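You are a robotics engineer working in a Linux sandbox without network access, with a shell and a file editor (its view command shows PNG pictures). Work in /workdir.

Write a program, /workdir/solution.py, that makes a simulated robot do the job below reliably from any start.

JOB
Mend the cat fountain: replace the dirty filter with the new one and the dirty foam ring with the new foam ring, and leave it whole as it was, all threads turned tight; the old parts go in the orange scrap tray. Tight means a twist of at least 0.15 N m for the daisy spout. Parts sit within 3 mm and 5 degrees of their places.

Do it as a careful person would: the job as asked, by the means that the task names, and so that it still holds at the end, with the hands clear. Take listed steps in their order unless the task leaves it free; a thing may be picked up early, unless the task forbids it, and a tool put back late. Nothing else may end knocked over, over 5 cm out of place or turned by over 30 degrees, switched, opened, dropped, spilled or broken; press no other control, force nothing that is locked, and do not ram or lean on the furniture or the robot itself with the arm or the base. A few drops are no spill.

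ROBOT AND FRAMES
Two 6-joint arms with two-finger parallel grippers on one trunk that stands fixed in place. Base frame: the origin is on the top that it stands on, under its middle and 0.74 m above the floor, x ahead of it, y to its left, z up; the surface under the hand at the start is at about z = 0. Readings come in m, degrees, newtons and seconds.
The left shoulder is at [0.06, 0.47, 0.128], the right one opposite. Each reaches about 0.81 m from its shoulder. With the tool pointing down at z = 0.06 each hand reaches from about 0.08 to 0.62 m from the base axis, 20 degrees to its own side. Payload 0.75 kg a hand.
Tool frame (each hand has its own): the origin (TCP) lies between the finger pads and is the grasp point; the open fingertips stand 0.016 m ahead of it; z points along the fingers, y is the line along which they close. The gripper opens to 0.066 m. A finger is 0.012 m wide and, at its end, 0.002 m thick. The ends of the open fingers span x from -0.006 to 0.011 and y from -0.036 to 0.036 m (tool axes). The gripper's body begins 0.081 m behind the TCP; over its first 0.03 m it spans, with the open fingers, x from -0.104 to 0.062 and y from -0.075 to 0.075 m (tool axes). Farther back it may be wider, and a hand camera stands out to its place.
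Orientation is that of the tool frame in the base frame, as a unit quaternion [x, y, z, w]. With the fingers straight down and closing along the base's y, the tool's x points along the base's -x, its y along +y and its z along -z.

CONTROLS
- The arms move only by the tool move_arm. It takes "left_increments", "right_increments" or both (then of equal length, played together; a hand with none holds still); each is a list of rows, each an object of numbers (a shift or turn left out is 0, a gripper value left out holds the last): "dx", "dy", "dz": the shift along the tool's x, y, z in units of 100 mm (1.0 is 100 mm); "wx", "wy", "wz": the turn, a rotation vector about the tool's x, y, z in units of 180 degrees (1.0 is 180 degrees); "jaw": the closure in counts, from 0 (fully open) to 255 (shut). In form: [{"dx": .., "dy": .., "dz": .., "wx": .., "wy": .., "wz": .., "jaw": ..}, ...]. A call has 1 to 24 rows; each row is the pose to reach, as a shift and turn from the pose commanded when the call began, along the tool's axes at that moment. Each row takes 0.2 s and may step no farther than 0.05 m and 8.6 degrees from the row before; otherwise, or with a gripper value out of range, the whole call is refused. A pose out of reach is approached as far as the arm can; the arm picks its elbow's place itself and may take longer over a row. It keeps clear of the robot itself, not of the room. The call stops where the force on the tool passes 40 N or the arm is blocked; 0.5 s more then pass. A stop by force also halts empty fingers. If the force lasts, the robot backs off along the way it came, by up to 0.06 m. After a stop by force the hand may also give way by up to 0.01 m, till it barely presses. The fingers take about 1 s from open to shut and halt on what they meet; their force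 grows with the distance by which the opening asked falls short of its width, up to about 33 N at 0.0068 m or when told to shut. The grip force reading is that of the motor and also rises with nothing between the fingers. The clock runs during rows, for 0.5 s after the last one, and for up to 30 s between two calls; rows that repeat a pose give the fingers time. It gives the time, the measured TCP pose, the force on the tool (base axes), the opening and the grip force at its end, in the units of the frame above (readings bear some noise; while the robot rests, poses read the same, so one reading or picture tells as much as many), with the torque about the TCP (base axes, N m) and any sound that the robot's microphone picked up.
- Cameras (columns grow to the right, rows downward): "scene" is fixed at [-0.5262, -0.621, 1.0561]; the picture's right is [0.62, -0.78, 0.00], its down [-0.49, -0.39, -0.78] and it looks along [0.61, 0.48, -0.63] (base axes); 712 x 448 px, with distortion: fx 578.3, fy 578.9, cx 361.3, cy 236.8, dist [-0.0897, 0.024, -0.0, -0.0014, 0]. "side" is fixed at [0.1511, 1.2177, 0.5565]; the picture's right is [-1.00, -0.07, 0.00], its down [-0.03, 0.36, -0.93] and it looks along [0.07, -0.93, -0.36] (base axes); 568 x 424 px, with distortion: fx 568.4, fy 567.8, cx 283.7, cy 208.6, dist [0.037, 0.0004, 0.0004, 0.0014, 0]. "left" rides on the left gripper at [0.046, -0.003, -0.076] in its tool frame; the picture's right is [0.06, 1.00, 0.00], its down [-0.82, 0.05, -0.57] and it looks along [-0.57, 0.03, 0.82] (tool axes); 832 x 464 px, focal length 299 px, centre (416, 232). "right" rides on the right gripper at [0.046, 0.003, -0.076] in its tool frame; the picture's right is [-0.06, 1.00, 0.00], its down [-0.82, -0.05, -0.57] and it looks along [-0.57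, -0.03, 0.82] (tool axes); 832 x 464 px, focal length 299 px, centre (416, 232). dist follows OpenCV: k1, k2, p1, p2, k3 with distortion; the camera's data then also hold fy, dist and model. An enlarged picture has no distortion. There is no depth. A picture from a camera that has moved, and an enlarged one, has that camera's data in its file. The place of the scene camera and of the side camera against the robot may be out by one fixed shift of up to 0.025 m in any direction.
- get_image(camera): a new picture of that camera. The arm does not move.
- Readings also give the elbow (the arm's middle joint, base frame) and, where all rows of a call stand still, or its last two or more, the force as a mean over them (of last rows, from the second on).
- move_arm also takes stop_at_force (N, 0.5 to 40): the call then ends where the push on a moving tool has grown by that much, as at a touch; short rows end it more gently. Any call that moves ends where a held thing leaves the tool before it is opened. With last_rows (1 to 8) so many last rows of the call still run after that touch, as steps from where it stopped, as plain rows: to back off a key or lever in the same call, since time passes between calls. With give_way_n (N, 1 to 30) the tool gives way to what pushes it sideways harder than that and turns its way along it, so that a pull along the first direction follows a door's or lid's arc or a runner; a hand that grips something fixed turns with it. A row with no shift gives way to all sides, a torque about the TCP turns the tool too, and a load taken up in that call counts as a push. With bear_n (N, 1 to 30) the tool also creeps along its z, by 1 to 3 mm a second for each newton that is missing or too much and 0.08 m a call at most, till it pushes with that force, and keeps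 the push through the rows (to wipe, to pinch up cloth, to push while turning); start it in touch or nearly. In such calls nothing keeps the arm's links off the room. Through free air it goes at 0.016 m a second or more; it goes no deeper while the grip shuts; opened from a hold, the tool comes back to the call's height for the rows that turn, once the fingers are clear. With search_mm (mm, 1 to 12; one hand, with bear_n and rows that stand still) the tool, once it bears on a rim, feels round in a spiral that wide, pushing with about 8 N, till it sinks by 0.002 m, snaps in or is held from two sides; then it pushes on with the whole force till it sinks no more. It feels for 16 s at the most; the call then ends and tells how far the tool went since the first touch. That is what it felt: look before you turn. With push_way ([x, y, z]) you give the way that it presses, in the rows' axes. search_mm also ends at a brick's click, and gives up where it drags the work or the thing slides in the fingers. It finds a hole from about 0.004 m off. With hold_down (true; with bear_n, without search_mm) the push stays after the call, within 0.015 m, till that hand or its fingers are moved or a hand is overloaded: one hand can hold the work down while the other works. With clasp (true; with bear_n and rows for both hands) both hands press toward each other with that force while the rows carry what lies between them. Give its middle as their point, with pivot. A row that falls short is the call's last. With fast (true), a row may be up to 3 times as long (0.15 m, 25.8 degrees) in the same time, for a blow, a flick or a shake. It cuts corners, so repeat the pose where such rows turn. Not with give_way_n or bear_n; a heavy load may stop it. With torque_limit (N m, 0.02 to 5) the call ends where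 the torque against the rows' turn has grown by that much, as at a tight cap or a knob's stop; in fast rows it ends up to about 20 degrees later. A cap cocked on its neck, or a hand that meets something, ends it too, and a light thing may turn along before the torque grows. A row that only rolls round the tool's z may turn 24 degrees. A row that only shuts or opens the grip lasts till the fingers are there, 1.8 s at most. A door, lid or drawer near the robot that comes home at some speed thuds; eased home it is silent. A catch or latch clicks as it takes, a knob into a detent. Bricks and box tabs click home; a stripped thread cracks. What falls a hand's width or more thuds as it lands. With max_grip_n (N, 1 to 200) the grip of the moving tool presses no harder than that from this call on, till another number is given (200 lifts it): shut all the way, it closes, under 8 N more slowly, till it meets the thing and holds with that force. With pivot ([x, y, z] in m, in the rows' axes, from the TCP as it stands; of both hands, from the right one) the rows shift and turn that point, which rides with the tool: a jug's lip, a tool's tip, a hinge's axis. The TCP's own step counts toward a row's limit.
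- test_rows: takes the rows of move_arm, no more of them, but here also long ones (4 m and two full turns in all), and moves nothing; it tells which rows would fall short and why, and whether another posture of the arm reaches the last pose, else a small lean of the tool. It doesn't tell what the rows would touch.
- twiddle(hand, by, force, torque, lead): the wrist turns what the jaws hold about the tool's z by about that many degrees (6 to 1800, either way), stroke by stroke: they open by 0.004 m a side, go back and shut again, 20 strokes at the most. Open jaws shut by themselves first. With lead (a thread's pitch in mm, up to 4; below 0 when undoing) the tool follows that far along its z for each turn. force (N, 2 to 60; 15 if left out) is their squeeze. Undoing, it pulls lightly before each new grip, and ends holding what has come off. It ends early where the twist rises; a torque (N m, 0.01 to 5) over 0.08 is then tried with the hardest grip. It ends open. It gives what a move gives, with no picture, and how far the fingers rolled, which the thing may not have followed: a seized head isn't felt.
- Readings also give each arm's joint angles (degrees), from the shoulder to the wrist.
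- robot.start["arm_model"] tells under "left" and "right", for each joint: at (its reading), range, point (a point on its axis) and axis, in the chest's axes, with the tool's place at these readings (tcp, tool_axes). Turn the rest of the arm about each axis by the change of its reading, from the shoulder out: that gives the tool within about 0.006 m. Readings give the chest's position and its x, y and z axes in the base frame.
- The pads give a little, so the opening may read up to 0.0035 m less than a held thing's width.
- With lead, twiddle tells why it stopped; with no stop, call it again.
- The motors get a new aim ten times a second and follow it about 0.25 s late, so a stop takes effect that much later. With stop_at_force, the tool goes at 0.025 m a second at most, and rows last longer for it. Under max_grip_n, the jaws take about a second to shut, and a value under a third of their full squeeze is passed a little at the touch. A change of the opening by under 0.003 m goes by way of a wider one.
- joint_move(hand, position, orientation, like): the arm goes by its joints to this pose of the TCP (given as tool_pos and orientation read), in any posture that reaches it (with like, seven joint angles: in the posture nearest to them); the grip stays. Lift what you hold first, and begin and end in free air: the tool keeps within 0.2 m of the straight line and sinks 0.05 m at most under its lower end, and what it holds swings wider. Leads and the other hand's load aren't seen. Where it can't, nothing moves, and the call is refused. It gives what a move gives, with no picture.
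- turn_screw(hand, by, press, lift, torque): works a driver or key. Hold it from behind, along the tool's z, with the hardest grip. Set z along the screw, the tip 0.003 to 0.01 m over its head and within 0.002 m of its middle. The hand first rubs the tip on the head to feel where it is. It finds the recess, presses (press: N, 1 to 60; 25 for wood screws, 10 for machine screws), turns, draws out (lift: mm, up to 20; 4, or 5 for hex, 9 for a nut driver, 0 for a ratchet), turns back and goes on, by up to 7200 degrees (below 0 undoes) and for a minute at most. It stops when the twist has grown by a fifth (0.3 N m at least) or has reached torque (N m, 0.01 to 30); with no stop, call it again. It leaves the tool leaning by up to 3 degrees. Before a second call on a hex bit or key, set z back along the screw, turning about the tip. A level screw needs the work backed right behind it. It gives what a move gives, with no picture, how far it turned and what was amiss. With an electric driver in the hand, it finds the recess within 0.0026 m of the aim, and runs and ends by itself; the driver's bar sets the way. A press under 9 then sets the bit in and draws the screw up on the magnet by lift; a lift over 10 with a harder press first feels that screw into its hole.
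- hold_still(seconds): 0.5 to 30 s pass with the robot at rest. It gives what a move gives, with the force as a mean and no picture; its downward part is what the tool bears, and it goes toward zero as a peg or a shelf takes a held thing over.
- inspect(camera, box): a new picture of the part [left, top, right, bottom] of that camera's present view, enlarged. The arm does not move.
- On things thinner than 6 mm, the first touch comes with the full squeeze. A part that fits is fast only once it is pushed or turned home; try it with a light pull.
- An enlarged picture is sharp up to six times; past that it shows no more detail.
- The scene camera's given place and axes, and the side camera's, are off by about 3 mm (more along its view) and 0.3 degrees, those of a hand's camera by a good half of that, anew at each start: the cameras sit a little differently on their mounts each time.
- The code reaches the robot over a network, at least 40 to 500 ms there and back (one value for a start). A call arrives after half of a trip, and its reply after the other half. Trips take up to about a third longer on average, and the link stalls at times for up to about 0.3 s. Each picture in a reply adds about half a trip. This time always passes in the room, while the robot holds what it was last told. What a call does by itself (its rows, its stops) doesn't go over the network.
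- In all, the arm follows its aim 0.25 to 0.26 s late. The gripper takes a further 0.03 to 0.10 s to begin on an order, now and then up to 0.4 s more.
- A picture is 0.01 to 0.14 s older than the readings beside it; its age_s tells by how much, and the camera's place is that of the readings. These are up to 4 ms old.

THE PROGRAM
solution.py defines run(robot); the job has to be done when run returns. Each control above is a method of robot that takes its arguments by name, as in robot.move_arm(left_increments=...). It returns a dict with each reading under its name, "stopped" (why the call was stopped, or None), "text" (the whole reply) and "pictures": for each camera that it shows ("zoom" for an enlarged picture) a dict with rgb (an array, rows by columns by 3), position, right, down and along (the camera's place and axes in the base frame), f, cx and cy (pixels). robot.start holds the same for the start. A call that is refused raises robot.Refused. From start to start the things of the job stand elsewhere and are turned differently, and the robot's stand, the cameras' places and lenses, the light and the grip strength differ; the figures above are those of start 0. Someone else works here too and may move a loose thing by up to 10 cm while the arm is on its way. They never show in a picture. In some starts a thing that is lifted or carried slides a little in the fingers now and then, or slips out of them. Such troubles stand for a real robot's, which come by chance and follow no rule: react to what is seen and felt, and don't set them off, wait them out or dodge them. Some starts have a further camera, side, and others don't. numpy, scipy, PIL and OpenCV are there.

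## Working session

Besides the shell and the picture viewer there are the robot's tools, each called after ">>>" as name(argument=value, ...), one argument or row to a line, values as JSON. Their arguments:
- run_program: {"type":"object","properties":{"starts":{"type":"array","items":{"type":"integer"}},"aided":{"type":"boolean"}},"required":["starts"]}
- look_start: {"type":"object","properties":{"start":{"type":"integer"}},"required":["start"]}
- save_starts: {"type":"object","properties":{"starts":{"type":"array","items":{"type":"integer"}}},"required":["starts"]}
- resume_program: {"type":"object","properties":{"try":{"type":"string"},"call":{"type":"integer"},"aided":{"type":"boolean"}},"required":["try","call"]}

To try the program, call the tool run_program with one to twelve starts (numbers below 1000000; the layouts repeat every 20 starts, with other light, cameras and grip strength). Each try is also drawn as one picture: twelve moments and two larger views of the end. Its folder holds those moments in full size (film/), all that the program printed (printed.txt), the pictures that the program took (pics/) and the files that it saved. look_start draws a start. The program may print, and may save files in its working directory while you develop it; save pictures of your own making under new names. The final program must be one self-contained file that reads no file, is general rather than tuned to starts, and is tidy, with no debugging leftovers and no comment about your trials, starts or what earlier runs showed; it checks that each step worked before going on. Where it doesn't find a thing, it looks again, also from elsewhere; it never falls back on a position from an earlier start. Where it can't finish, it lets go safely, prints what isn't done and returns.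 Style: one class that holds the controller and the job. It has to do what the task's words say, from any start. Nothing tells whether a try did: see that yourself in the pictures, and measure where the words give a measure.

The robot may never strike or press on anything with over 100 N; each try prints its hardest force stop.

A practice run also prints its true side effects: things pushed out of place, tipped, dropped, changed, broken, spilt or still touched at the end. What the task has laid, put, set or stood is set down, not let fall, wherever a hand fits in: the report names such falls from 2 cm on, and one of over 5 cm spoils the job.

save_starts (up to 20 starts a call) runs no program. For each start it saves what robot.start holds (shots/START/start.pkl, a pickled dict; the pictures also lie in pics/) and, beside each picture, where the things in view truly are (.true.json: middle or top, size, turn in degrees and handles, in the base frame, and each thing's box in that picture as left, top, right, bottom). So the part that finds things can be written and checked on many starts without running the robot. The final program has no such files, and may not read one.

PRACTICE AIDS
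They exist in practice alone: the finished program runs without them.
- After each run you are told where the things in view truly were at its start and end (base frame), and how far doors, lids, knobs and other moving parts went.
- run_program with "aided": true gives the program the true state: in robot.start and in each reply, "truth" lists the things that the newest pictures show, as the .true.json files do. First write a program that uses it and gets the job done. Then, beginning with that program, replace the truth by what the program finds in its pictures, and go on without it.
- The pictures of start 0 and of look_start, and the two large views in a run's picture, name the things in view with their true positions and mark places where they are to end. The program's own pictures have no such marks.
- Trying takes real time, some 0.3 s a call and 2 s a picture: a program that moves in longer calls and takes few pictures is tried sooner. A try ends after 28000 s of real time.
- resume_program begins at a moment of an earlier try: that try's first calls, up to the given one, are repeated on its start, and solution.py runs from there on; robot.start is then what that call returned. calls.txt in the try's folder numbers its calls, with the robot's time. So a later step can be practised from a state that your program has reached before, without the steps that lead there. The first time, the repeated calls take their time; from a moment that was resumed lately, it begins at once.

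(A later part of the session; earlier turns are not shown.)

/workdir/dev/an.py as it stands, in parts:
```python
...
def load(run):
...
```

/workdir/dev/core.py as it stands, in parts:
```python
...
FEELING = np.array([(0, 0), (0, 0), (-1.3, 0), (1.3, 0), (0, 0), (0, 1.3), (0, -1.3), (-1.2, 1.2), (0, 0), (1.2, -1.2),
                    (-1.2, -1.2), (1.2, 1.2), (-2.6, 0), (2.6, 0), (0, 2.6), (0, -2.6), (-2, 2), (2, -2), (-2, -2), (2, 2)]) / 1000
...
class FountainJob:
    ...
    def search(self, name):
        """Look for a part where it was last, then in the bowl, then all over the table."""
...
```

```bash
cd /workdir && cat dev/k_cal.py
```

```text
    # ---------------------------------------------------------------- cameras

    @staticmethod
    def picture_axes(picture):
        return Rotation.from_matrix(np.array([picture["right"], picture["down"], picture["along"]])).as_matrix()

    def camera_pose(self, hand, q, offsets, mount_error):
        place, tool = self.chain(hand, q + offsets)[:2]
        seat, axes = self.arms[hand].mount
        return place + tool @ (seat + mount_error[:3]), axes @ self.turn(mount_error[3:]) @ tool.T

    def snapshot(self, hand):
        """A picture from the hand's camera, with the camera's true pose."""
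        picture = self.call("get_image", camera=hand)["pictures"][hand]
        seat, axes = self.arms[hand].mount
        tool = self.picture_axes(picture).T @ axes
        q = self.solve(hand, picture["position"] - tool @ seat, tool, self.joints(hand))
        return self.place_view(SimpleNamespace(
            hand=hand, q=self.joints(hand) if q is None else q, rgb=picture["rgb"], f=picture["f"],
            centre=np.array([picture["cx"], picture["cy"]]) - 0.5, gap=self.gap(hand)))

    def look(self, hand):
        """A view from the hand at rest, ready to be measured in."""
        arm = self.arms[hand]
        self.call("hold_still", seconds=0.5)
        view = self.prepare(self.snapshot(hand))
        if arm.holds:
            self.poses[arm.holds] = self.compose((view.tcp, view.tool), arm.in_hand)
        return view

    def place_view(self, view):
        arm = self.arms[view.hand]
        view.place, view.axes = self.camera_pose(view.hand, view.q, arm.offsets, arm.mount_error)
        view.tcp, view.tool = self.chain(view.hand, view.q + arm.offsets)[:2]
        return view

    @staticmethod
    def project(view, points):
        local = (points - view.place) @ view.axes.T
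        return local[..., :2] / np.maximum(local[..., 2:], 1e-3) * view.f + view.centre

    @staticmethod
    def on_level(view, pixels, z):
        """Where the rays through these pixels meet the level z (far away for those that never do)."""
        pixels = np.asarray(pixels, float)
        rays = np.concatenate([(pixels - view.centre) / view.f, np.ones(pixels.shape[:-1] + (1,))], -1) @ view.axes
        return view.place + rays * (z - view.place[2]) / np.minimum(rays[..., 2:], -1e-3)

    # ---------------------------------------------------------------- calibration on the dish's ring of dashes

    @staticmethod
    def dark_spots(rgb):
        """Middles and areas of the small dark spots that lie wholly on white."""
        grey = cv2.cvtColor(rgb, cv2.COLOR_RGB2GRAY).astype(np.float32)
        ground = cv2.morphologyEx(grey, cv2.MORPH_CLOSE, np.ones((29, 29)))
        count, labels, stats, _ = cv2.connectedComponentsWithStats(((grey < 0.6 * ground) & (ground > 90)).astype(np.uint8))
        darkest = rgb.min(2)
        spots = []
        for i in range(1, count):
            x, y, w, h, area = stats[i]
            if not 5 < area < 1200 or min(x, y) < 4 or x + w + 4 > grey.shape[1] or y + h + 4 > grey.shape[0]:
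                continue
            box = np.s_[y - 4:y + h + 4, x - 4:x + w + 4]
            near, mid, far = (cv2.dilate((labels[box] == i).astype(np.uint8), np.ones((n, n))) > 0 for n in (3, 4, 6))
            white = np.median(grey[box][far & ~near])
            weight = np.clip(white - grey[box], 0, None) * near
            if np.percentile(darkest[box][far & ~mid], 5) < 0.62 * white or not weight.any():
                continue
            rows, columns = np.mgrid[box]
            spots.append([(weight * columns).sum() / weight.sum(), (weight * rows).sum() / weight.sum(), area])
        return np.array(spots).reshape(-1, 3)

    def dash_points(self, foot, angles):
        return foot + np.c_[DASH_R * self.heading(angles).T, np.full(len(angles), DASH_Z)]

    def find_dashes(self, view, foot):
        """The dish in a view, by its dashes, if it is about level with this foot; it is sought there first. Else None."""
        spots, level = self.dark_spots(view.rgb), foot[2]
        points, right, down = (self.on_level(view, spots[:, :2] + step, level + DASH_Z) for step in ((0, 0), (1, 0), (0, 1)))
        sizes = spots[:, 2] * np.abs(np.cross(right - points, down - points)[:, 2]) / DASH_AREA
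        likely = (np.linalg.norm(points - view.place, axis=1) < 0.75) & (sizes > 0.35) & (sizes < 1.8)
        pixels, points, sizes = spots[likely, :2], points[likely, :2], sizes[likely]
        on_ring = np.abs(np.linalg.norm(points - foot[:2], axis=1) - DASH_R) < 0.011
        matches = [self.match_dashes(view, pixels, on_ring & (np.abs(sizes - 1) < leeway), foot, 5) for leeway in (0.3, 0.15, 0.8)]
        if len(points) >= 9 and max(len(match.pixels) if match else 0 for match in matches) < max(9, 0.8 * on_ring.sum()):
            centres = (points[:, None] + DASH_R * self.heading(np.arange(48) * np.pi / 24).T).reshape(-1, 2)
            radii = np.linalg.norm(points - centres[:, None], axis=2)
            votes = np.maximum(0, 1 - np.abs(radii - DASH_R) / 0.012).sum(1) - 0.5 * (radii < DASH_R - 0.025).sum(1)
            for _ in range(4):
                best = votes.argmax()
                matches.append(self.match_dashes(view, pixels, np.abs(radii[best] - DASH_R) < 0.02, np.r_[centres[best], level], 9))
                if matches[-1]:
                    break
                votes[np.linalg.norm(centres - centres[best], axis=1) < 0.01] = -np.inf
        return max(filter(None, matches), key=lambda match: len(match.pixels), default=None)

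    def match_dashes(self, view, spots, chosen, foot, fewest):
        """Number the chosen spots by freeing the camera's pose until they lie evenly on the ring; then take in the rest."""
        pixels, tolerance = spots[chosen], 0.35 + 0.03 / (view.place[2] - foot[2])
        if len(pixels) < fewest:
            return None

        def shifted(x):
            axes = view.axes @ self.turn([x[3], x[4], 0])
            return SimpleNamespace(place=view.place + x[:3], axes=axes, f=view.f, centre=view.centre)

        def spokes(x):
            return (self.on_level(shifted(x), pixels, foot[2] + DASH_Z) - foot)[:, :2]

        def misses(x, angles):
            return self.project(shifted(x), self.dash_points(foot, x[5] + angles)) - pixels

        x = least_squares(lambda y: np.r_[(np.linalg.norm(spokes(y), axis=1) - DASH_R) / 0.0005, y[2] / 0.01, y[3:] / (4 * DEG)],
                          np.zeros(5), loss="soft_l1", x_scale=0.01, max_nfev=30).x
        x = np.r_[x, np.angle(np.exp(2j * np.pi * self.angle_of(spokes(x).T) / DASH_STEP).sum()) / (2 * np.pi) * DASH_STEP]
        for stage in range(4):
            angles = np.round((self.angle_of(spokes(x).T) - x[5]) / DASH_STEP) * DASH_STEP
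            if stage > 1:
                if np.mean(np.abs(misses(x, angles)).max(1) < tolerance) < 0.6:
                    return None
                pixels = spots
                angles = np.round((self.angle_of(spokes(x).T) - x[5]) / DASH_STEP) * DASH_STEP
                near = np.abs(misses(x, angles)).max(1) < 5 * tolerance
                pixels, angles = spots[near], angles[near]
            x = least_squares(lambda y: np.r_[misses(y, angles).ravel(), y[3:5]], x, loss="cauchy", f_scale=0.5, x_scale=0.01,
                              max_nfev=20).x
        good = np.abs(misses(x, angles)).max(1) < tolerance
        if good.sum() < fewest or abs(x[2]) > 0.05 or np.abs(x[3:5]).max() > 12 * DEG:
            return None
        axes = view.axes.T @ shifted(x).axes
        middle = self.on_level(view, self.project(shifted(x), foot + UP * DASH_Z), foot[2] + DASH_Z)[:2]
        return SimpleNamespace(view=view, pixels=pixels[good], angles=x[5] + angles[good], middle=middle,
                               pose=(view.place + axes @ (foot - shifted(x).place), axes))

    def fit_arm(self, hand, sightings):
        """Set the joint offsets and the camera mount that explain all sightings.
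        Gives the misfit and the dish's place and turn as this arm sees them."""
        arm, seat = self.arms[hand], self.parts[DISH].seat
        spread = np.r_[np.full(6, 2.5 * DEG), np.full(3, 0.002), np.full(3, 0.25 * DEG)]
        phase = sightings[0].angles[0]
        spokes = [seen.angles - seen.angles[0] + np.round((seen.angles[0] - phase) / DASH_STEP) * DASH_STEP for seen in sightings]

        def misfit(x):
            out = [x[:12] / spread]
            for seen, angles in zip(sightings, spokes):
                place, axes = self.camera_pose(hand, seen.view.q, x[:6], x[6:12])
                view = SimpleNamespace(place=place, axes=axes, f=seen.view.f, centre=seen.view.centre)
                error = self.project(view, self.dash_points(np.r_[x[12:14], seat], x[14] + angles)) - seen.pixels
                out += [(error - error.mean(0)).ravel() / 0.15, error.mean(0) / 0.25]
            return np.concatenate(out)

        fit = least_squares(misfit, np.r_[arm.offsets, arm.mount_error, sightings[-1].middle, phase], x_scale=0.01, method="lm")
        arm.offsets, arm.mount_error = fit.x[:6], fit.x[6:12]
        return np.sqrt(np.mean(fit.fun ** 2)), fit.x[12:]

    def viewpoint(self, hand, target, side, back, z, pitch=0.0, roll=0.0):
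        """A tool pose, back from target and turned by side from the arm's own line; None if it is not safe to take."""
        yaw = self.bearing(hand, target) + side
        place, tool = np.r_[target[:2] - back * self.heading(yaw), z], self.downward(yaw, pitch, roll)
        if np.linalg.norm(place[:2]) < 0.19 or np.linalg.norm(place[:2] - self.arms[hand].shoulder) < 0.15 or place[0] < 0.02:
            return None
        return None if self.joints_for(hand, place, tool, spare=5 * DEG) is None else (place, tool)

    def calibrate(self, hand, centre, views):
        """Look at the dish from many sides and fit the arm's errors to what is seen.
        Gives the dish's place and turn, or None."""
        sightings, misfit, dish = [], np.inf, None
        for side, back, z, pitch, roll in CALIBRATION_VIEWS:
            poses = (self.viewpoint(hand, centre, way * side * share * DEG, back + more, z - 0.02 * (share < 1 and z > 0.2),
                                    (pitch * share - 120 * max(more - 0.06, 0)) * DEG, roll * DEG)
                     for way in (1, -1) for more in np.arange(0, 0.28, 0.03) for share in (1, 0.7, 0.45) if share > 0.9 - 6 * more)
            pose = next(filter(None, poses), None)
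            if pose is None:
                continue
            self.swing(hand, *pose, step=0.03)
            self.call("hold_still", seconds=0.5)
            views.append(self.snapshot(hand))
            seen = self.find_dashes(views[-1], np.r_[centre, self.parts[DISH].seat])
            if seen and len(seen.pixels) > 8:
                sightings.append(seen)
                misfit, dish = self.fit_arm(hand, sightings)
                centre = dish[:2]
        if len(sightings) < 4 or misfit > 2.5:
            self.arms[hand].offsets, self.arms[hand].mount_error = np.zeros(6), np.zeros(6)
            return None
        self.balance_on_dish(hand, sightings)
        return dish

    def balance_on_dish(self, hand, sightings):
        """Take the camera's colour cast from the white dish."""
        colours = []
        for seen in sightings:
            dashes = seen.pixels
            colours.append(self.sample(seen.view.rgb.astype(np.float32), dashes + 0.18 * (dashes.mean(0) - dashes)))
        colours = np.vstack(colours)
        white = np.median(colours[colours.sum(1) <= np.median(colours.sum(1))], 0)
        self.arms[hand].balance = (white[1] / white).astype(np.float32)

    def reconcile(self, dishes):
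        """Neither arm can see its own first joint's error. Turn both until they agree on the dish; gives its place."""
        def seen(hand, turn):
            shoulder = self.arms[hand].shoulder
            return np.r_[shoulder + self.turn(UP * turn)[:2, :2] @ (dishes[hand][:2] - shoulder), dishes[hand][2] + turn]

        def misfit(turns):
            apart = seen("left", turns[0]) - seen("right", turns[1])
            apart[2] = (apart[2] + DASH_STEP / 2) % DASH_STEP - DASH_STEP / 2
            return np.r_[apart / [0.001, 0.001, 0.2 * DEG], turns / (1.5 * DEG)]

        fit = least_squares(misfit, np.zeros(2))
        turns = fit.x if fit.cost < 60 else np.zeros(2)
        for hand, turn in zip(HANDS, turns):
            self.arms[hand].offsets[0] += turn * self.arms[hand].axes[0, 2]
        return np.mean([seen(hand, turn)[:2] for hand, turn in zip(HANDS, turns)], 0)
```

```bash
cd /workdir && cat dev/rp.py | head -60; python - <<'E'
import pickle,numpy as np
np.set_printoptions(precision=1,suppress=True)
for n in (622,652):
    d=pickle.load(open(f'runs/046_start469/v/{n}.pkl','rb'))
    print(d['tcp']*1e3,np.degrees(d['tool'][:2,2]),np.degrees(d['q']))
    for k in ('filter cage','cat fountain','new filter','new foam ring'): print(k,d['truth'].get(k))
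E
```

```text
"""replay saved pictures of a clean run with the calibration of a debug run on the same start"""
import sys,glob,json,pickle,numpy as np,cv2
from types import SimpleNamespace
sys.path.insert(0,'/workdir/dev')
from core import *
def job(ck):
    s=FountainJob(SimpleNamespace(start=pickle.load(open('/workdir/shots/0/start.pkl','rb')))); s.__dict__.update(pickle.load(open(ck,'rb'))); return s
def view(s,run,n,gap=0.066):
    f=glob.glob(f'/workdir/runs/{run}/pics/{n:03d}_*.json')[0]; hand=f.split('_')[-1][:-5]; p={k:np.array(v) for k,v in json.load(open(f)).items()}
    seat,axes=s.arms[hand].mount; tool=s.picture_axes(p).T@axes; q=s.solve(hand,p['position']-tool@seat,tool)
    return s.prepare(s.place_view(SimpleNamespace(hand=hand,q=q,rgb=cv2.imread(f[:-4]+'png')[:,:,::-1].copy(),f=float(p['f']),centre=np.array([p['cx'],p['cy']])-0.5,gap=gap)))
def show(s,tag,f): print(tag,f and ((f.pose[0]*1e3).round(1),'lean %.1f'%np.degrees(s.lean_of(f.pose)),np.degrees(f.pose[1][:2,2]).round(1),'%.2f'%getattr(f,'support',0),getattr(f,'count',0)))
[142.  182.5 156.3] [ 1.5 -0.8] [  75.9  -10.7  115.7   -2.    70.6 -102.5]
filter cage {'name': 'filter cage', 'centre': [0.149, 0.184, 0.132], 'size': [0.063, 0.063, 0.044], 'yaw': -66.0, 'tilt': 2, 'foot_top_z': [0.109, 0.156]}
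cat fountain {'name': 'cat fountain', 'centre': [0.15, 0.186, 0.047], 'size': [0.192, 0.192, 0.094], 'yaw': -65.0, 'tilt': 0, 'foot_top_z': [0.0, 0.094]}
new filter {'name': 'new filter', 'centre': [0.15, 0.186, 0.055], 'size': [0.056, 0.056, 0.014], 'yaw': -63.0, 'tilt': 0, 'foot_top_z': [0.048, 0.062]}
new foam ring {'name': 'new foam ring', 'centre': [0.15, 0.185, 0.039], 'size': [0.052, 0.052, 0.018], 'yaw': 99.0, 'tilt': 0, 'foot_top_z': [0.03, 0.048]}
[144.1 179.8 156.7] [-0.5  0.3] [  74.6   -9.1  114.    -0.3   72.3 -104.4]
filter cage {'name': 'filter cage', 'centre': [0.15, 0.182, 0.132], 'size': [0.063, 0.063, 0.044], 'yaw': -66.0, 'tilt': 1, 'foot_top_z': [0.11, 0.155]}
cat fountain {'name': 'cat fountain', 'centre': [0.15, 0.186, 0.047], 'size': [0.192, 0.192, 0.094], 'yaw': -65.0, 'tilt': 0, 'foot_top_z': [0.0, 0.094]}
new filter {'name': 'new filter', 'centre': [0.15, 0.186, 0.055], 'size': [0.056, 0.056, 0.014], 'yaw': -64.0, 'tilt': 0, 'foot_top_z': [0.048, 0.062]}
new foam ring {'name': 'new foam ring', 'centre': [0.15, 0.185, 0.039], 'size': [0.052, 0.052, 0.018], 'yaw': 99.0, 'tilt': 0, 'foot_top_z': [0.03, 0.048]}
```

```bash
cd /workdir && cat dev/k_see.py
```

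```text
    # ---------------------------------------------------------------- finding round parts by their edges

    def new_part(self, profile, marks, face, flank=(0, 0, 0), fine=(), zone=(0, 99, -1), **facts):
        corners = np.array(profile, float)
        solid = cv2.fillPoly(np.zeros((400, 480), np.uint8), [np.round((corners + [0, 50]) * 2).astype(np.int32)], 1)
        depth, away = (cv2.distanceTransform(mask, cv2.DIST_L2, 5) for mask in (solid, 1 - solid))
        sides = np.roll(corners, -1, 0) - corners
        normals = sides[:, ::-1] * [1, -1]
        edges = [(corner, normals[i - 1], normals[i]) for i, corner in enumerate(corners)
                 if zone[0] < corner[0] < zone[1] and corner[1] > zone[2] and tuple(corner) not in marks
                 and sides[i - 1] @ normals[i] > 0]
        edges += [(np.array(mark), UP[1:], -UP[1:]) for mark in marks]
        points, faces, ranges = [], [], []
        for (radius, height), *beside in edges:
            count = int(np.clip(2.5 * radius, 20, 120))
            outward = self.heading(np.arange(count) * 2 * np.pi / count).T
            points.append(np.c_[radius * outward, np.full(count, height)] / 1000)
            faces.append([np.c_[r * outward, np.full(count, z)] for r, z in beside])
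            ranges += [0.14 if (radius, height) in fine else np.inf] * count
        spokes = self.heading(np.arange(19) / 3).T
        patch = np.array([np.r_[r * spoke, face[2]] for r in np.linspace(*face[:2], 3) for spoke in spokes])
        belt = np.array([np.r_[flank[0] * spoke, z] for z in np.linspace(*flank[1:], 3) for spoke in spokes])
        facts = {"slant": 5 * DEG, "topples": (), "flank_colour": facts["colour"], "least_likeness": 0.15, **facts}
        return SimpleNamespace(**facts, field=(away - depth) / 2000, points=np.vstack(points), faces=np.hstack(faces),
                               ranges=np.array(ranges), patch=patch / 1000, belt=belt / 1000, face=np.array(face) / 1000,
                               corners=corners / 1000, radius=corners[:, 0].max() / 1000, height=corners[:, 1].max() / 1000)

    @staticmethod
    def toppled(pose):
        return pose[1][2, 2] < np.cos(MOST_LEAN)

    def resting(self, name, spot, axes):
        """The pose in which a part with these axes touches down with its middle over this spot."""
        part, axis = self.parts[name], axes[:, 2]
        lowest = (part.corners @ [-np.linalg.norm(axis[:2]), axis[2]]).min()
        return spot - np.r_[axis[:2] * part.height / 2, lowest], axes

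    def distance(self, name, pose, points):
        """How far points are from a part's surface; below zero inside it."""
        local = (points - pose[0]) @ pose[1]
        field = self.parts[name].field
        row, column = (local[..., 2] + 0.05) * 2000 + 0.5, np.hypot(local[..., 0], local[..., 1]) * 2000 + 0.5
        return field[np.clip(row, 0, field.shape[0] - 1).astype(int), np.minimum(column, field.shape[1] - 1).astype(int)]

    @staticmethod
    def finger_points(gap, side):
        return np.array([(x, side * (gap / 2 + y), z) for z, *xs, thick in FINGER for x in xs for y in (0, thick)])

    def prepare(self, view):
        """The view with a white-balanced image, its edges and a mask of what the fingers leave in sight."""
        view = SimpleNamespace(**vars(view))
        view.image = view.rgb.astype(np.float32) * self.arms[view.hand].balance
        view.soft = cv2.GaussianBlur(np.sqrt(view.image + 10), (0, 0), 0.7)
        slope = cv2.Sobel(view.soft, -1, 1, 0, scale=0.25) + 1j * cv2.Sobel(view.soft, -1, 0, 1, scale=0.25)
        grain = (slope ** 2).sum(2)
        grain /= np.abs(grain) + 0.25
        hidden = np.zeros(view.rgb.shape[:2], np.uint8)
        for side in (-1, 1):
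            pixels = self.project(view, view.tcp + self.finger_points(view.gap, side) @ view.tool.T)
            cv2.fillConvexPoly(hidden, cv2.convexHull(np.clip(pixels, -4000, 4000).astype(np.int32)), 1)
        hidden[[0, -1]] = hidden[:, [0, -1]] = 1
        view.clear = (1 - cv2.dilate(hidden, np.ones((9, 9)))).astype(np.float32)
        view.grain = cv2.GaussianBlur(np.dstack([grain.real, grain.imag]) * view.clear[..., None], (0, 0), 1.0)
        return view

    @staticmethod
    def sample(image, pixels):
        flat = np.asarray(pixels, np.float32).reshape(len(pixels), -1, 2)
        values = cv2.remap(image, flat[..., 0], flat[..., 1], cv2.INTER_LINEAR)
        return values.reshape(pixels.shape[:-1] + image.shape[2:])

    def in_sight(self, view, points, solids):
        """Which points are hidden neither by the fingers nor by these (name, pose) solids."""
        seen = self.sample(view.clear, self.project(view, points)) > 0.5
        rays = view.place - points
        along = points[:, None] + (rays / np.linalg.norm(rays, axis=1)[:, None])[:, None] * np.arange(0.002, 0.11, 0.0025)[:, None]
        for name, pose in solids:
            seen &= self.distance(name, pose, along).min(1) > -0.0006
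        return seen

    def contour(self, view, name, pose, others):
        """The points of a part that show as edges in a view, in the part's own axes."""
        part, (place, axes) = self.parts[name], pose
        facing = (part.faces * ((view.place - place) @ axes - part.points)).sum(2) > 0
        points = part.points[(facing[0] != facing[1]) & (part.ranges > np.linalg.norm(view.place - place))]
        return points[self.in_sight(view, place + points @ axes.T, [(name, pose), *others])] if len(points) else points

    def drawn(self, view, pose, points):
        """The pixels of contour points, and the contour's normals there."""
        pixels, ahead = (self.project(view, pose[0] + (points + k * np.cross(UP, points)) @ pose[1].T) for k in (0, 0.01))
        return pixels, (ahead - pixels)[:, ::-1] * [1, -1] / np.linalg.norm(ahead - pixels, axis=1)[:, None]

    def snap(self, view, name, pose, reach, others):
        """Shift a pose sideways, by up to reach, to where most edges run along its contour. Gives their share and the pose."""
        points = self.contour(view, name, pose, others)
        if len(points) < 20:
            return 0.0, pose
        pixels, normals = self.drawn(view, pose, points)
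        middle = pose[0] + pose[1][:, 2] * self.parts[name].face[2]
        span = int(min(reach * view.f / np.linalg.norm(middle - view.place), 60)) + 1
        grain = cv2.copyMakeBorder(view.grain, *[span] * 4, cv2.BORDER_CONSTANT)
        votes = sum(grain[row:row + 2 * span + 1, column:column + 2 * span + 1] @ np.float32([x * x - y * y, 2 * x * y])
                    for (column, row), (x, y) in zip(np.round(pixels).astype(int), normals)) / len(points)
        shift = np.array(np.unravel_index(votes.argmax(), votes.shape))[::-1] - span
        return votes.max(), (pose[0] + self.on_level(view, self.project(view, middle) + shift, middle[2]) - middle, pose[1])

    def edge_offsets(self, view, pixels, normals, window):
        """For each pixel, how far along its normal the likeliest edge lies, and how strong that is."""
        steps = np.arange(-np.ceil(2.5 * window) - 1, np.ceil(2.5 * window) + 1.5, 0.5)
        across = normals[:, ::-1] * [1, -1]
        strips = np.stack([self.sample(view.soft, pixels[:, None] + k * across[:, None] + steps[:, None] * normals[:, None])
                           for k in (-1.5, 0, 1.5)])
        line = strips.mean(0)
        strength = np.linalg.norm(line[:, 2:] - line[:, :-2], axis=2)
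        askew = np.linalg.norm(strips[2] - strips[0], axis=2)[:, 1:-1] / 3
        before, here, after = strength[:, :-2], strength[:, 1:-1], strength[:, 2:]
        offsets = steps[2:-2] + 0.25 * (after - before) / np.maximum(2 * here - before - after, 1e-6)
        quality = np.where((here >= before) & (here > after), np.maximum(here - 1.5 * askew[:, 1:-1], 0), 0)
        best = (np.sqrt(quality) * np.exp(-0.5 * (steps[2:-2] / window) ** 2)).argmax(1)
        rows = np.arange(len(pixels))
        return np.clip(offsets[rows, best], steps[0], steps[-1]), quality[rows, best]

    def fit_part(self, views, name, pose, spread, others, windows):
        """Lay a part's contour on the edges in the views. spread: how far its middle may be from the given pose along
        the base's axes, and how far its axis may lean. Gives the pose, the share of the contour found and its length."""
        middle = UP * self.parts[name].face[2]
        spread = np.r_[spread[:3], spread[3], spread[3]]
        x, support, count = np.zeros(5), 0.0, 0

        def posed(x):
            axes = pose[1] @ self.turn([x[3], x[4], 0])
            return pose[0] + x[:3] + (pose[1] - axes) @ middle, axes

        def pixels_at(x, view, points):
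            place, axes = posed(x)
            return self.project(view, place + points @ axes.T)

        for window in windows:
            rows, offsets, strengths = [], [], []
            for view in views:
                points = self.contour(view, name, posed(x), others)
                if not len(points):
                    continue
                pixels, normals = self.drawn(view, posed(x), points)
                offset, strength = self.edge_offsets(view, pixels, normals, window)
                rows.append(np.stack([((pixels_at(x + d, view, points) - pixels) * normals).sum(1) / 1e-5
                                      for d in np.eye(5) * 1e-5], 1))
                offsets.append(offset)
                strengths.append(strength)
            if sum(map(len, rows)) < 12:
                return SimpleNamespace(pose=pose, support=0.0, count=0)
            rows, offsets, strengths = np.vstack(rows), np.concatenate(offsets), np.concatenate(strengths)
            step = np.zeros(5)
            for _ in range(5):
                weights = strengths / (strengths + 0.4) / (1 + ((offsets - rows @ step) / (0.5 * window)) ** 2) / 2
                step = np.linalg.solve(rows.T @ (rows * weights[:, None]) + np.diag(spread ** -2.0),
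                                       rows.T @ (weights * offsets) - x / spread ** 2)
            x = x + step
            support = np.mean(np.exp(-0.5 * (offsets - rows @ step) ** 2) * np.minimum(strengths / 0.3, 1))
            count = len(rows)
        return SimpleNamespace(pose=posed(x), support=support, count=count)

    @staticmethod
    def chroma(colours):
        """Red and blue against green, as logarithms: the same in light and shade."""
        logs = np.log(colours + 12)
        return logs[..., [0, 2]] - logs[..., 1:2]

    def likeness(self, own, colours):
        """From 0 to 1, how much colours look like this one."""
        miss = self.chroma(colours) - own
        size = np.linalg.norm(own)
        along = miss @ own / max(size, 1e-6)
        return np.exp(-0.5 * (((miss ** 2).sum(-1) - along ** 2) / (0.06 + 0.13 * size) ** 2 + (along / (0.06 + 0.3 * size)) ** 2))

    def likeness_at(self, view, name, pose, others):
        """How much the face of a part that lay at this pose, or its flank if it has toppled, has the right colour."""
        part, likeness = self.parts[name], 0.0
        for points, colour in [(part.patch, part.colour), (part.belt, part.flank_colour)][:1 + self.toppled(pose)]:
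            points = pose[0] + points @ pose[1].T
            pixels = self.project(view, points[self.in_sight(view, points, [(name, pose), *others])])
            if len(pixels) > 5:
                likeness = max(likeness, self.likeness(colour, np.median(self.sample(view.image, pixels), 0)))
        return likeness

    def solids(self, *leave_out):
        return [(name, pose) for name, pose in self.poses.items() if name not in leave_out]

    def best_fit(self, views, name, guesses, reach):
        """The best proof of a part in the views near any of the (pose, spread) guesses, or None."""
        others = self.solids(name)
        snapped = [(*self.snap(views[-1], name, pose, reach, others), spread) for pose, spread in guesses]
        fits = []
        for _, pose, spread in sorted(snapped, key=lambda s: -s[0])[:5]:
            fit = self.fit_part(views, name, pose, spread, others, WINDOWS)
            fit.likeness = max(self.likeness_at(view, name, fit.pose, others) for view in views)
            if fit.support > 0.5 and fit.count >= 25 and fit.likeness > self.parts[name].least_likeness:
                fits.append(fit)
        return max(fits, key=lambda fit: fit.support, default=None)

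    def flatten(self, view, image, centre, reach, z, cell):
        """An image laid on the level z round centre, and the points of its cells."""
        steps = np.arange(-reach, reach + cell / 2, cell)
        points = np.stack(np.broadcast_arrays(centre[0] + steps[:, None], centre[1] + steps, z), -1)
        return self.sample(image, self.project(view, points)), points

    def colour_spots(self, view, name, colour, centre, reach, count=4):
        """Pixels of the patches round centre that have this colour and about a part's size."""
        part, cell = self.parts[name], 0.002
        colours, points = self.flatten(view, view.image, centre, reach + 0.05, part.face[2], cell)
        clear = self.sample(view.clear, self.project(view, points))
        alike = (self.likeness(colour, colours) * clear * np.minimum(colours.max(2) / 50, 1)).astype(np.float32)
        size = part.face[1] / cell
        votes = cv2.GaussianBlur(alike, (0, 0), 0.5 * size) - 1.2 * cv2.GaussianBlur(alike, (0, 0), 1.5 * size)
        peaks = (votes == cv2.dilate(votes, np.ones((11, 11)))) & (votes > 0.04)
        peaks &= np.linalg.norm(points[..., :2] - centre[:2], axis=2) < reach
        return self.project(view, points[peaks][np.argsort(-votes[peaks])[:count]])

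    def ways_to_lie(self, view, name, pixel, flat):
        """The (pose, spread) guesses for a part whose face shows at this pixel."""
        face, guesses = UP * self.parts[name].face[2], []
        for foot in (0.0, 0.004, 0.011, 0.02, 0.03, 0.04, 0.05, 0.062):
            middle = self.on_level(view, pixel, foot + face[2])
            outward = (middle - self.poses[BOWL][0]) * [1, 1, 0]
            if foot < 0.005 and np.linalg.norm(outward) > 0.08:
                guesses.append(((middle - face, np.eye(3)), [0.005, 0.005, 0.001, DEG]))
            if not flat and (0.03 if foot > 0.01 else 0.07) < np.linalg.norm(outward) < 0.115:
                for lean in (-15 * DEG, 0, 15 * DEG):
                    axes = self.turn(np.cross(UP, outward) * lean / np.linalg.norm(outward))
                    guesses.append(((middle - axes @ face, axes), [0.005, 0.005, 0.006, 8 * DEG]))
        return guesses

    def ways_to_topple(self, view, name, pixel):
        """The (pose, spread) guesses for a toppled part whose flank shows at this pixel."""
        part, guesses = self.parts[name], []
        for lean in part.topples:
            for yaw in np.arange(0, 360, 360 if lean > 170 else 15) * DEG:
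                foot, axes = self.resting(name, np.zeros(3), self.turn(UP * yaw) @ self.turn([0, lean * DEG, 0]))
                flank = axes @ part.belt.mean(0)
                middle = self.on_level(view, pixel, foot[2] + flank[2])
                if np.linalg.norm((middle - self.poses[BOWL][0])[:2]) < 0.09:
                    middle = self.on_level(view, pixel, middle[2] + 0.008)
                guesses.append(((middle - flank, axes), [0.006, 0.006, 0.002, 8 * DEG]))
        return guesses

    def has_room(self, name, pose):
        """Whether a part could lie so, without being inside another."""
        part = self.parts[name]
        points = pose[0] + np.vstack([part.patch - UP * depth for depth in (0.003, 0.008)]) @ pose[1].T
        return (np.linalg.norm((pose[0] - self.poses[BOWL][0])[:2]) > part.radius
                and all(np.mean(self.distance(other, place, points) < 0.001) < (0.4 if other == BOWL else 0.12)
                        for other, place in self.solids(name)))

    def spot_part(self, views, name, centre, reach, flat=False, toppled=False):
        """Find a loose part in the views, within reach of centre."""
        part, view = self.parts[name], views[-1]
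        guesses = [self.ways_to_topple(view, name, pixel) if toppled else self.ways_to_lie(view, name, pixel, flat)
                   for pixel in self.colour_spots(view, name, part.flank_colour if toppled else part.colour, centre, reach)]
        fits = [self.best_fit(views, name, ways, 0.016) for ways in guesses]
        fits = [fit for fit in fits if fit and fit.support > 0.65 and fit.count >= 40 and self.has_room(name, fit.pose)]
        return max(fits, key=lambda fit: fit.support * fit.likeness ** 0.2, default=None)
```

View /workdir/runs/046_start469/v/622.png

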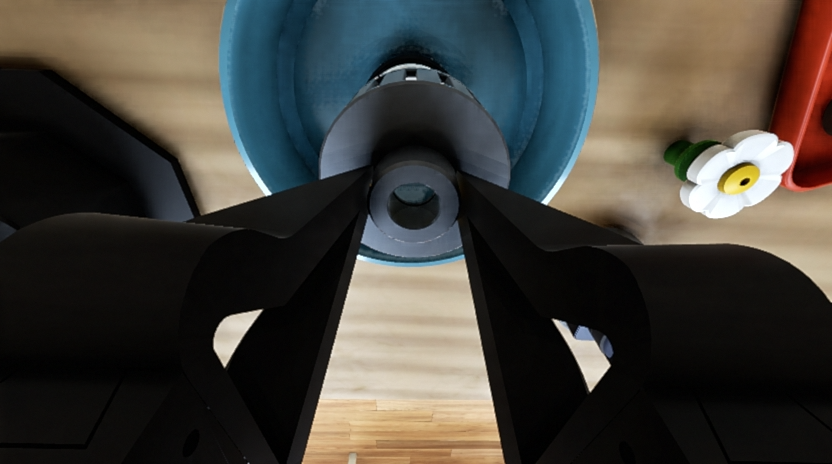

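```bash
cd /workdir && python - <<'E'
import pickle,numpy as np,re
np.set_printoptions(precision=2,suppress=True,linewidth=200)
for run in ('046_start469','046_start449'):
    D={}
    f=open(f'runs/{run}/dyn.pkl','rb')
    try:
        while 1: d=pickle.load(f); D[d[0]]=d
    except EOFError: pass
    L=open(f'runs/{run}/dbg.txt').read().split('\n'); on=False; P={}
    for i,l in enumerate(L):
        if l.startswith('@ STEP'): on='the cage' in l and 'put on' in l
        m=re.match(r'#(\d+) t=.* p (\[.*?\]) tilt (\[.*?\]) yaw (\S+)',l)
        if m: n=int(m[1]); P[n]=m.groups()[1:]
        if on and 'LOWER' in l:
            print(l.strip(),n-1,P[n-1],'F',D[n-1][7],'dF',np.subtract(D[n-1][7],D[n-4][7]),'dM',np.subtract(D[n-1][8],D[n-4][8]))
        if on and ('easiest' in l): print(l)
E
```

```text
  easiest left cage [282.  78.  48.] yaw -180 z [ 0.  0. -1.] crowd 0.77
  easiest left cage [143. 184.  82.] yaw -180 z [ 0.02 -0.01 -1.  ] crowd 3.56
LOWER 15.8 644 ('[143.8 184.3  98.1]', '[-0.4  0.4]', '-180') F [-2.4, 1.8, 14.1] dF [-0.3  0.9  8. ] dM [0.18 0.16 0.  ]
LOWER 16.6 674 ('[144.  183.   98.3]', '[0.4 0.5]', '-180') F [-3.0, 3.2, 16.8] dF [-0.1  1.4  9.7] dM [0.27 0.24 0.07]
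LOWER 16.1 705 ('[143.7 182.9  98.1]', '[1.  0.5]', '-181') F [-1.9, 1.0, 18.2] dF [-0.7 -1.7 10.9] dM [ 0.39 -0.05 -0.1 ]
LOWER 31.0 731 ('[146.8 181.6 113.2]', '[0.6 0.1]', '-180') F [2.6, -5.6, 16.2] dF [ 1.1 -4.5 10.1] dM [0.26 0.17 0.02]
LOWER 30.5 753 ('[143.4 182.  111.5]', '[1.3 1.2]', '-180') F [-1.0, 1.0, 11.8] dF [ 1.9 -5.4 12.2] dM [ 0.17 -0.02 -0.02]
LOWER 31.1 778 ('[145.1 180.7 113.3]', '[ 1.1 -0. ]', '-180') F [2.3, -0.6, 10.4] dF [1.9 0.  5.2] dM [0.07 0.05 0.04]
  easiest left cage [289.  79.  47.] yaw -180 z [ 0.02  0.   -1.  ] crowd 1.28
LOWER -1.4 800 ('[289.8  78.7  45.6]', '[ 2.6 -0.8]', '-180') F [3.1, -4.4, 15.9] dF [ 1.4 -2.9 11.4] dM [ 0.74 -0.08 -0.04]
  easiest left cage [291.  78.  47.] yaw -179 z [ 0.  0. -1.] crowd 1.63
  easiest left cage [146. 183.  82.] yaw -179 z [ 0.02  0.   -1.  ] crowd 3.56
LOWER 15.8 858 ('[146.4 183.5  98.5]', '[-0.1  0.4]', '-179') F [-1.8, 0.9, 14.5] dF [-1.6  1.5  8.6] dM [ 0.2  -0.03  0.05]
LOWER 36.8 881 ('[147.2 179.9 119.2]', '[0.1 0.4]', '-179') F [1.6, -6.4, 16.2] dF [ 2.7 -5.3 11.1] dM [ 0.31  0.05 -0.03]
LOWER 11.6 910 ('[146.7 183.5 102.9]', '[ 2.3 -1.8]', '-179') F [-2.8, 1.1, 20.4] dF [-4.4 10.2 19.6] dM [0.4  0.02 0.01]
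LOWER 13.2 940 ('[146.2 184.1 102.8]', '[ 6.6 -2.7]', '-180') F [-7.1, 0.7, 19.8] dF [-7.1  1.8 13.8] dM [ 0.55 -0.04  0.02]
LOWER 25.5 968 ('[144.9 183.1 113.4]', '[11.7 -2.6]', '-180') F [-5.6, 7.2, 16.3] dF [-6.3  7.3 12.2] dM [ 0.7  -0.13  0.02]
LOWER 30.7 991 ('[146.  180.3 118.7]', '[12.7 -2.5]', '-180') F [-2.0, -2.3, 12.2] dF [-1.5 -2.1  7.7] dM [0.21 0.17 0.08]
  easiest left cage [288.  79.  53.] yaw -180 z [ 0.22 -0.04 -0.97] crowd 0.18
LOWER -1.4 1011 ('[288.9  79.5  51.5]', '[12.5 -3.4]', '-180') F [1.1, -5.7, 10.5] dF [-0.1 -3.5  5.1] dM [0.38 0.06 0.07]
  easiest left cage [291.  78.  47.] yaw -179 z [ 0.  0. -1.] crowd 1.60
  easiest left cage [146. 183.  84.] yaw -179 z [ 0.03 -0.01 -1.  ] crowd 2.35
LOWER 25.4 1066 ('[145.5 182.  109.2]', '[ 0.  -0.2]', '-179') F [3.1, 1.0, 16.0] dF [ 3.1  1.  11.9] dM [ 0.61  0.23 -0.02]
LOWER 31.0 1091 ('[150.1 180.5 114.6]', '[ 0.3 -0.3]', '-179') F [1.7, -1.4, 13.9] dF [ 1.3 -1.2  8.4] dM [0.27 0.09 0.01]
LOWER 30.8 1113 ('[148.  179.5 114.3]', '[ 0.7 -0.1]', '-179') F [-0.1, -4.5, 14.9] dF [-1.2 -4.6  9.8] dM [ 0.35 -0.01 -0.11]
LOWER -2.3 1150 ('[146.5 184.2  81.1]', '[ 0.8 -0.7]', '-179') F [-8.8, 4.3, 26.1] dF [-2.7  5.9 20.4] dM [0.49 0.16 0.08]
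  easiest left cage [280.  82.  48.] yaw -181 z [ 0.  0. -1.] crowd 0.60
  easiest left cage [147. 188.  83.] yaw -181 z [ 0.  0. -1.] crowd 2.72
LOWER 13.3 690 ('[145.  187.1  97.2]', '[-0.  -0.3]', '-181') F [-6.0, -1.1, 17.5] dF [-3.6  0.  11.6] dM [ 0.23 -0.19 -0.03]
LOWER 12.8 719 ('[144.6 187.2  97. ]', '[ 3.4 -0.3]', '-180') F [-5.5, 5.0, 18.3] dF [-5.3 15.8 17.2] dM [ 0.09  0.13 -0.02]
LOWER 25.7 745 ('[144.4 187.6 108.3]', '[8.7 0.3]', '-181') F [-0.2, -0.1, 11.5] dF [1.4 0.2 7.1] dM [-0.05  0.28  0.01]
LOWER 31.1 768 ('[146.4 187.2 113.5]', '[9.5 0.3]', '-181') F [-1.4, -2.8, 10.6] dF [-0.4 -2.6  6.2] dM [ 0.16 -0.09 -0.06]
LOWER 30.4 790 ('[146.2 188.  113.2]', '[10.9  0.1]', '-181') F [-0.2, -4.7, 12.7] dF [-1.2 -5.4  7.6] dM [ 0.14 -0.04  0.01]
LOWER 14.4 818 ('[143.2 186.6  97.2]', '[14.2 -0.3]', '-181') F [-11.4, 5.2, 22.8] dF [-7.5  4.7 15.7] dM [0.46 0.04 0.07]
  easiest left cage [280.  81.  48.] yaw -181 z [ 0.25 -0.   -0.97] crowd 0.00
LOWER -0.3 841 ('[281.1  79.3  45.8]', '[19.4 -1.2]', '-181') F [-0.9, -4.6, 17.0] dF [-2.1 -3.6 12.2] dM [0.62 0.02 0.2 ]
  easiest left cage [284.  80.  47.] yaw -180 z [ 0.  0. -1.] crowd 0.95
  easiest left cage [147. 188.  82.] yaw -180 z [-0.    0.01 -1.  ] crowd 3.13
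LOWER 31.2 892 ('[147.1 188.6 113.4]', '[-0.2  0.6]', '-180') F [-0.9, 0.2, 11.6] dF [-1.5  0.3  6.9] dM [0.15 0.12 0.05]
LOWER 16.0 922 ('[146.  186.4  98. ]', '[-0.7  0.4]', '-180') F [-4.1, -0.9, 10.8] dF [-0.1 -0.4  5.5] dM [ 0.14  0.07 -0.11]
LOWER 31.3 947 ('[148.5 187.5 113.5]', '[1.5 0.8]', '-180') F [2.1, 2.6, 11.2] dF [0.9 2.9 5.9] dM [ 0.08  0.06 -0.02]
LOWER 31.3 972 ('[149.6 189.9 113.5]', '[0.6 0.7]', '-179') F [0.6, -0.1, 12.3] dF [-1.  -0.7  6.9] dM [ 0.13 -0.04  0.01]
LOWER 0.6 1005 ('[144.6 188.2  81.5]', '[2.  1.3]', '-180') F [-3.6, -2.0, 19.4] dF [-2.9  3.5 12.9] dM [ 0.08  0.03 -0.08]
```

View /workdir/runs/046_start469/film.png

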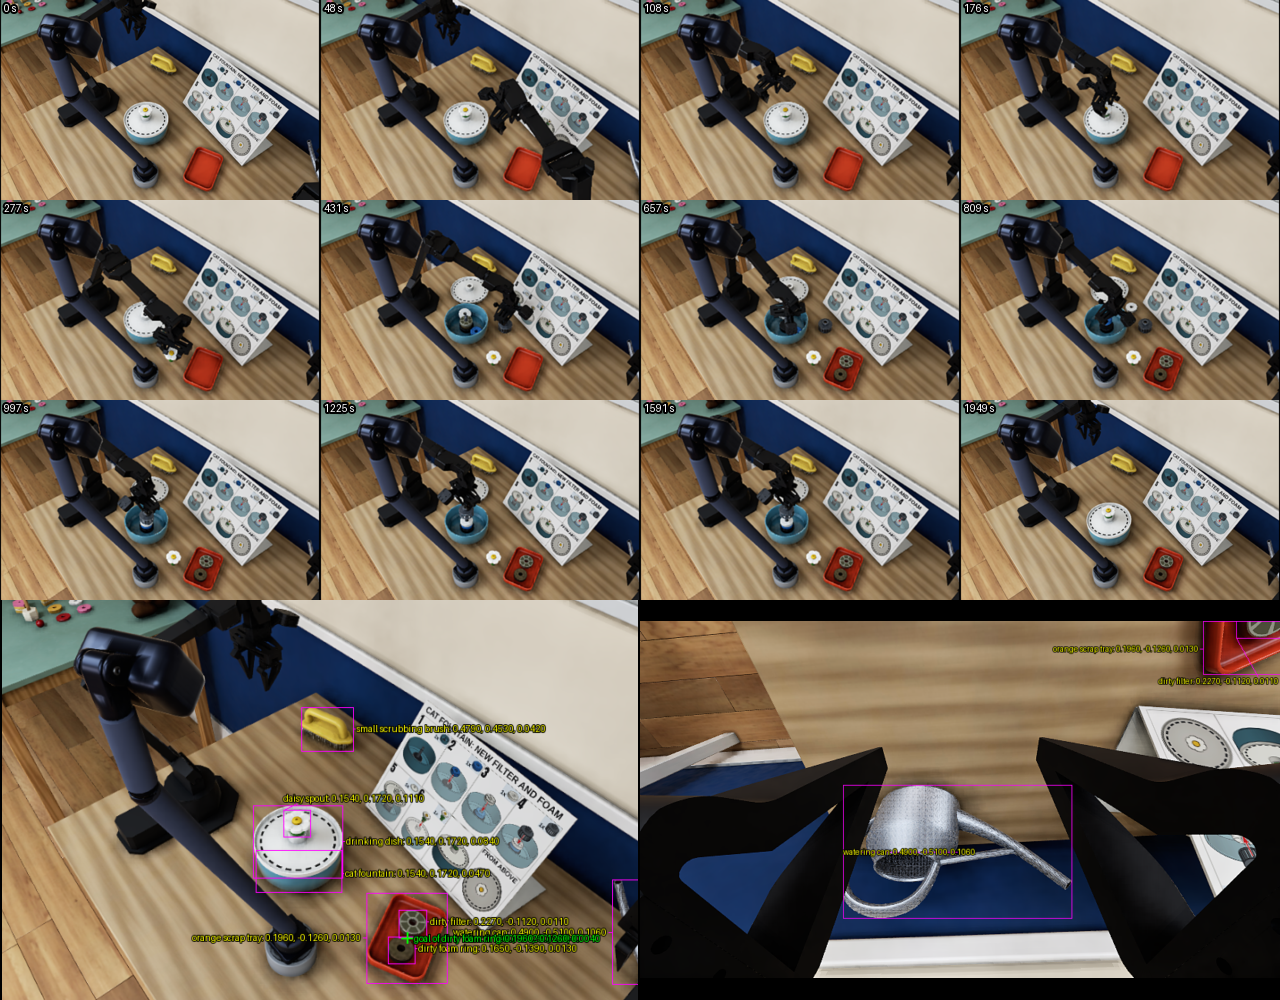

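```bash
cd /workdir && cat > dev/t41.py <<'E'
import pickle,numpy as np,re,glob,sys
sys.path.insert(0,'dev')
from core import FEELING
np.set_printoptions(precision=1,suppress=True,linewidth=200)
num=lambda t:np.array([float(x) for x in t.strip('[]').split()])
for d in sorted(glob.glob('runs/0[345]*_start*')):
    run=d[5:]
    if int(run[:3])<int(sys.argv[1]): continue
    try: f=open(f'{d}/dyn.pkl','rb')
    except: continue
    D={}
    try:
        while 1: x=pickle.load(f); D[x[0]]=x
    except EOFError: pass
    name=None; on=False; P={}; out={}; seq=[]
    for l in open(f'{d}/dbg.txt'):
        m=re.match(r'@ STEP \d+ put on the (.*) #',l)
        if m: name=m[1]
        if l.startswith('> '): on=l.startswith('> slip_on')
        m=re.match(r'#(\d+) t=.* p (\[.*?\]) tilt (\[.*?\]) yaw (\S+)',l)
        if m: n=int(m[1]); P[n]=(num(m[2]),num(m[3]),float(m[4])); seq.append(n)
        m=re.search(r'~ held .* err (\[.*?\])',l)
        if m: eh=num(m[1])
        m=re.search(r'~ see True bowl .* err (\[.*?\])',l)
        if m: eb=num(m[1])
        if on and 'LOWER' in l and name:
            k=len(out.setdefault(name,[])); y=np.radians(P[n][2]); R=np.array([[np.cos(y),-np.sin(y)],[np.sin(y),np.cos(y)]])@np.diag([-1,1])
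            F=np.array([D[j][7] for j in seq[-16:-1] if j in D])
            out[name].append(f"  {l.strip():11s} aim {R@FEELING[k%20]*1e3} need {(eh-eb)[:2]} Fstop {F[-1]} Fbefore {np.median(F[-4:-1],0)[:2]} yaw {P[n][2]:.0f}")
    for name,v in out.items():
        if len(v)>1 and 'spout' not in name: print(run,name); print('\n'.join(v))
E
python dev/t41.py 36
```

```text
044_start402 new foam ring
  LOWER 44.6  aim [0. 0.] need [2.3 4.3] Fstop [ 2.1  5.  11.9] Fbefore [4.3 5.4] yaw 62
  LOWER -1.4  aim [0. 0.] need [0.6 1.1] Fstop [-0.6  0.9 18. ] Fbefore [2.  3.3] yaw 63
044_start403 cage
  LOWER 12.6  aim [0. 0.] need [-0.3  0.2] Fstop [-0.9 -3.4 11.5] Fbefore [-0.8 -4.3] yaw -135
  LOWER 14.8  aim [0. 0.] need [-2.2 -1.3] Fstop [-1.5 -6.1 10.6] Fbefore [-1.  -3.7] yaw -136
  LOWER -0.7  aim [-0.9 -0.9] need [-1.1 -1.1] Fstop [-0.1 -3.6 20. ] Fbefore [ 1.4 -1.1] yaw -135
045_start426 new foam ring
  LOWER 47.9  aim [0. 0.] need [ 0.1 -0.3] Fstop [ 4.2 -6.2 11.2] Fbefore [ 2.6 -3.9] yaw -67
  LOWER -1.1  aim [0. 0.] need [ 0.8 -0.1] Fstop [ 1.6  0.3 14. ] Fbefore [1.3 0.2] yaw -67
046_start449 cage
  LOWER 13.3  aim [0. 0.] need [-0.9  0. ] Fstop [-6.  -1.1 17.5] Fbefore [-2.4 -1.3] yaw -181
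  LOWER 12.8  aim [0. 0.] need [-1.3  0.4] Fstop [-5.5  5.  18.3] Fbefore [-3.2 -1. ] yaw -180
  LOWER 25.7  aim [-1.3 -0. ] need [-3.4  0. ] Fstop [-0.2 -0.1 11.5] Fbefore [-0.4 -0.3] yaw -180
  LOWER 31.1  aim [ 1.3 -0. ] need [-1.6 -0.2] Fstop [-1.4 -2.8 10.6] Fbefore [-0.2 -0.2] yaw -181
  LOWER 30.4  aim [0. 0.] need [-1.7  0.2] Fstop [-0.2 -4.7 12.7] Fbefore [-0.9 -0.5] yaw -181
  LOWER 14.4  aim [-0.  -1.3] need [-2.5 -0.3] Fstop [-11.4   5.2  22.8] Fbefore [-5.6  0.5] yaw -181
  LOWER 31.2  aim [-0.   1.3] need [-1.2  0.3] Fstop [-0.9  0.2 11.6] Fbefore [ 0.6 -0.1] yaw -180
  LOWER 16.0  aim [-1.2 -1.2] need [-1.1  0.2] Fstop [-4.1 -0.9 10.8] Fbefore [-4.  -0.5] yaw -179
  LOWER 31.3  aim [0. 0.] need [-2.3  0.2] Fstop [ 2.1  2.6 11.2] Fbefore [-0.2 -0.5] yaw -180
  LOWER 31.3  aim [1.2 1.2] need [-0.7  0. ] Fstop [ 0.6 -0.1 12.3] Fbefore [-0.1 -0.2] yaw -179
  LOWER 0.6   aim [-1.2  1.2] need [-0.3  0.3] Fstop [-3.6 -2.  19.4] Fbefore [-2.4 -4.7] yaw -180
046_start452 new foam ring
  LOWER 47.3  aim [0. 0.] need [-0.3 -0.7] Fstop [-4.3  1.4 12.3] Fbefore [ 0.2 -1.4] yaw -42
  LOWER 47.4  aim [0. 0.] need [-0.8  0.1] Fstop [-0.5 -3.  11.5] Fbefore [ 0.8 -2.6] yaw -41
  LOWER 46.3  aim [ 1.  -0.9] need [ 0.3 -0.6] Fstop [-1.2  0.1 14.4] Fbefore [-0.7 -0.4] yaw -41
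  LOWER -0.4  aim [-1.   0.9] need [ 0.2 -0.2] Fstop [ 4.1 -6.7 18.1] Fbefore [ 1.6 -5.4] yaw -41
046_start469 cage
  LOWER 15.8  aim [0. 0.] need [0.6 0.1] Fstop [-2.4  1.8 14.1] Fbefore [-3.   0.2] yaw -180
  LOWER 16.6  aim [0. 0.] need [-0.7  0.6] Fstop [-3.   3.2 16.8] Fbefore [-3.1  2.8] yaw -181
  LOWER 16.1  aim [-1.3 -0. ] need [-1.9  0. ] Fstop [-1.9  1.  18.2] Fbefore [-1.3  2.4] yaw -180
  LOWER 31.0  aim [1.3 0. ] need [-1.4  0.3] Fstop [ 2.6 -5.6 16.2] Fbefore [ 0.5 -0.4] yaw -180
  LOWER 30.5  aim [0. 0.] need [-0.3 -0.2] Fstop [-1.   1.  11.8] Fbefore [ 0.7 -0.4] yaw -180
  LOWER 31.1  aim [ 0.  -1.3] need [-1.1  0.8] Fstop [ 2.3 -0.6 10.4] Fbefore [ 0.4 -0.6] yaw -180
  LOWER 15.8  aim [-0.   1.3] need [-1.4  0.3] Fstop [-1.8  0.9 14.5] Fbefore [-0.2  0.3] yaw -180
  LOWER 36.8  aim [-1.2 -1.2] need [-1.6  0.2] Fstop [ 1.6 -6.4 16.2] Fbefore [ 0.3 -0.7] yaw -179
  LOWER 11.6  aim [0. 0.] need [-2.3  1.4] Fstop [-2.8  1.1 20.4] Fbefore [-2.5  4.3] yaw -179
  LOWER 13.2  aim [1.2 1.2] need [-2.9  0.2] Fstop [-7.1  0.7 19.8] Fbefore [-3.4 -0.8] yaw -180
  LOWER 25.5  aim [-1.2  1.2] need [-2.4  0.1] Fstop [-5.6  7.2 16.3] Fbefore [ 0.3 -0.1] yaw -180
  LOWER 30.7  aim [ 1.2 -1.2] need [-1.3  0.2] Fstop [-2.  -2.3 12.2] Fbefore [-0.3  0.6] yaw -180
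  LOWER 25.4  aim [-2.6 -0. ] need [-0.3 -0.7] Fstop [ 3.1  1.  16. ] Fbefore [0.6 0. ] yaw -179
  LOWER 31.0  aim [2.6 0. ] need [-1.2  0.3] Fstop [ 1.7 -1.4 13.9] Fbefore [ 0.4 -0.6] yaw -180
  LOWER 30.8  aim [ 0.  -2.6] need [-1.3  0.2] Fstop [-0.1 -4.5 14.9] Fbefore [1.1 0.1] yaw -179
  LOWER -2.3  aim [-0.   2.6] need [-0.8 -0.5] Fstop [-8.8  4.3 26.1] Fbefore [-6.2 -0.9] yaw -179
```

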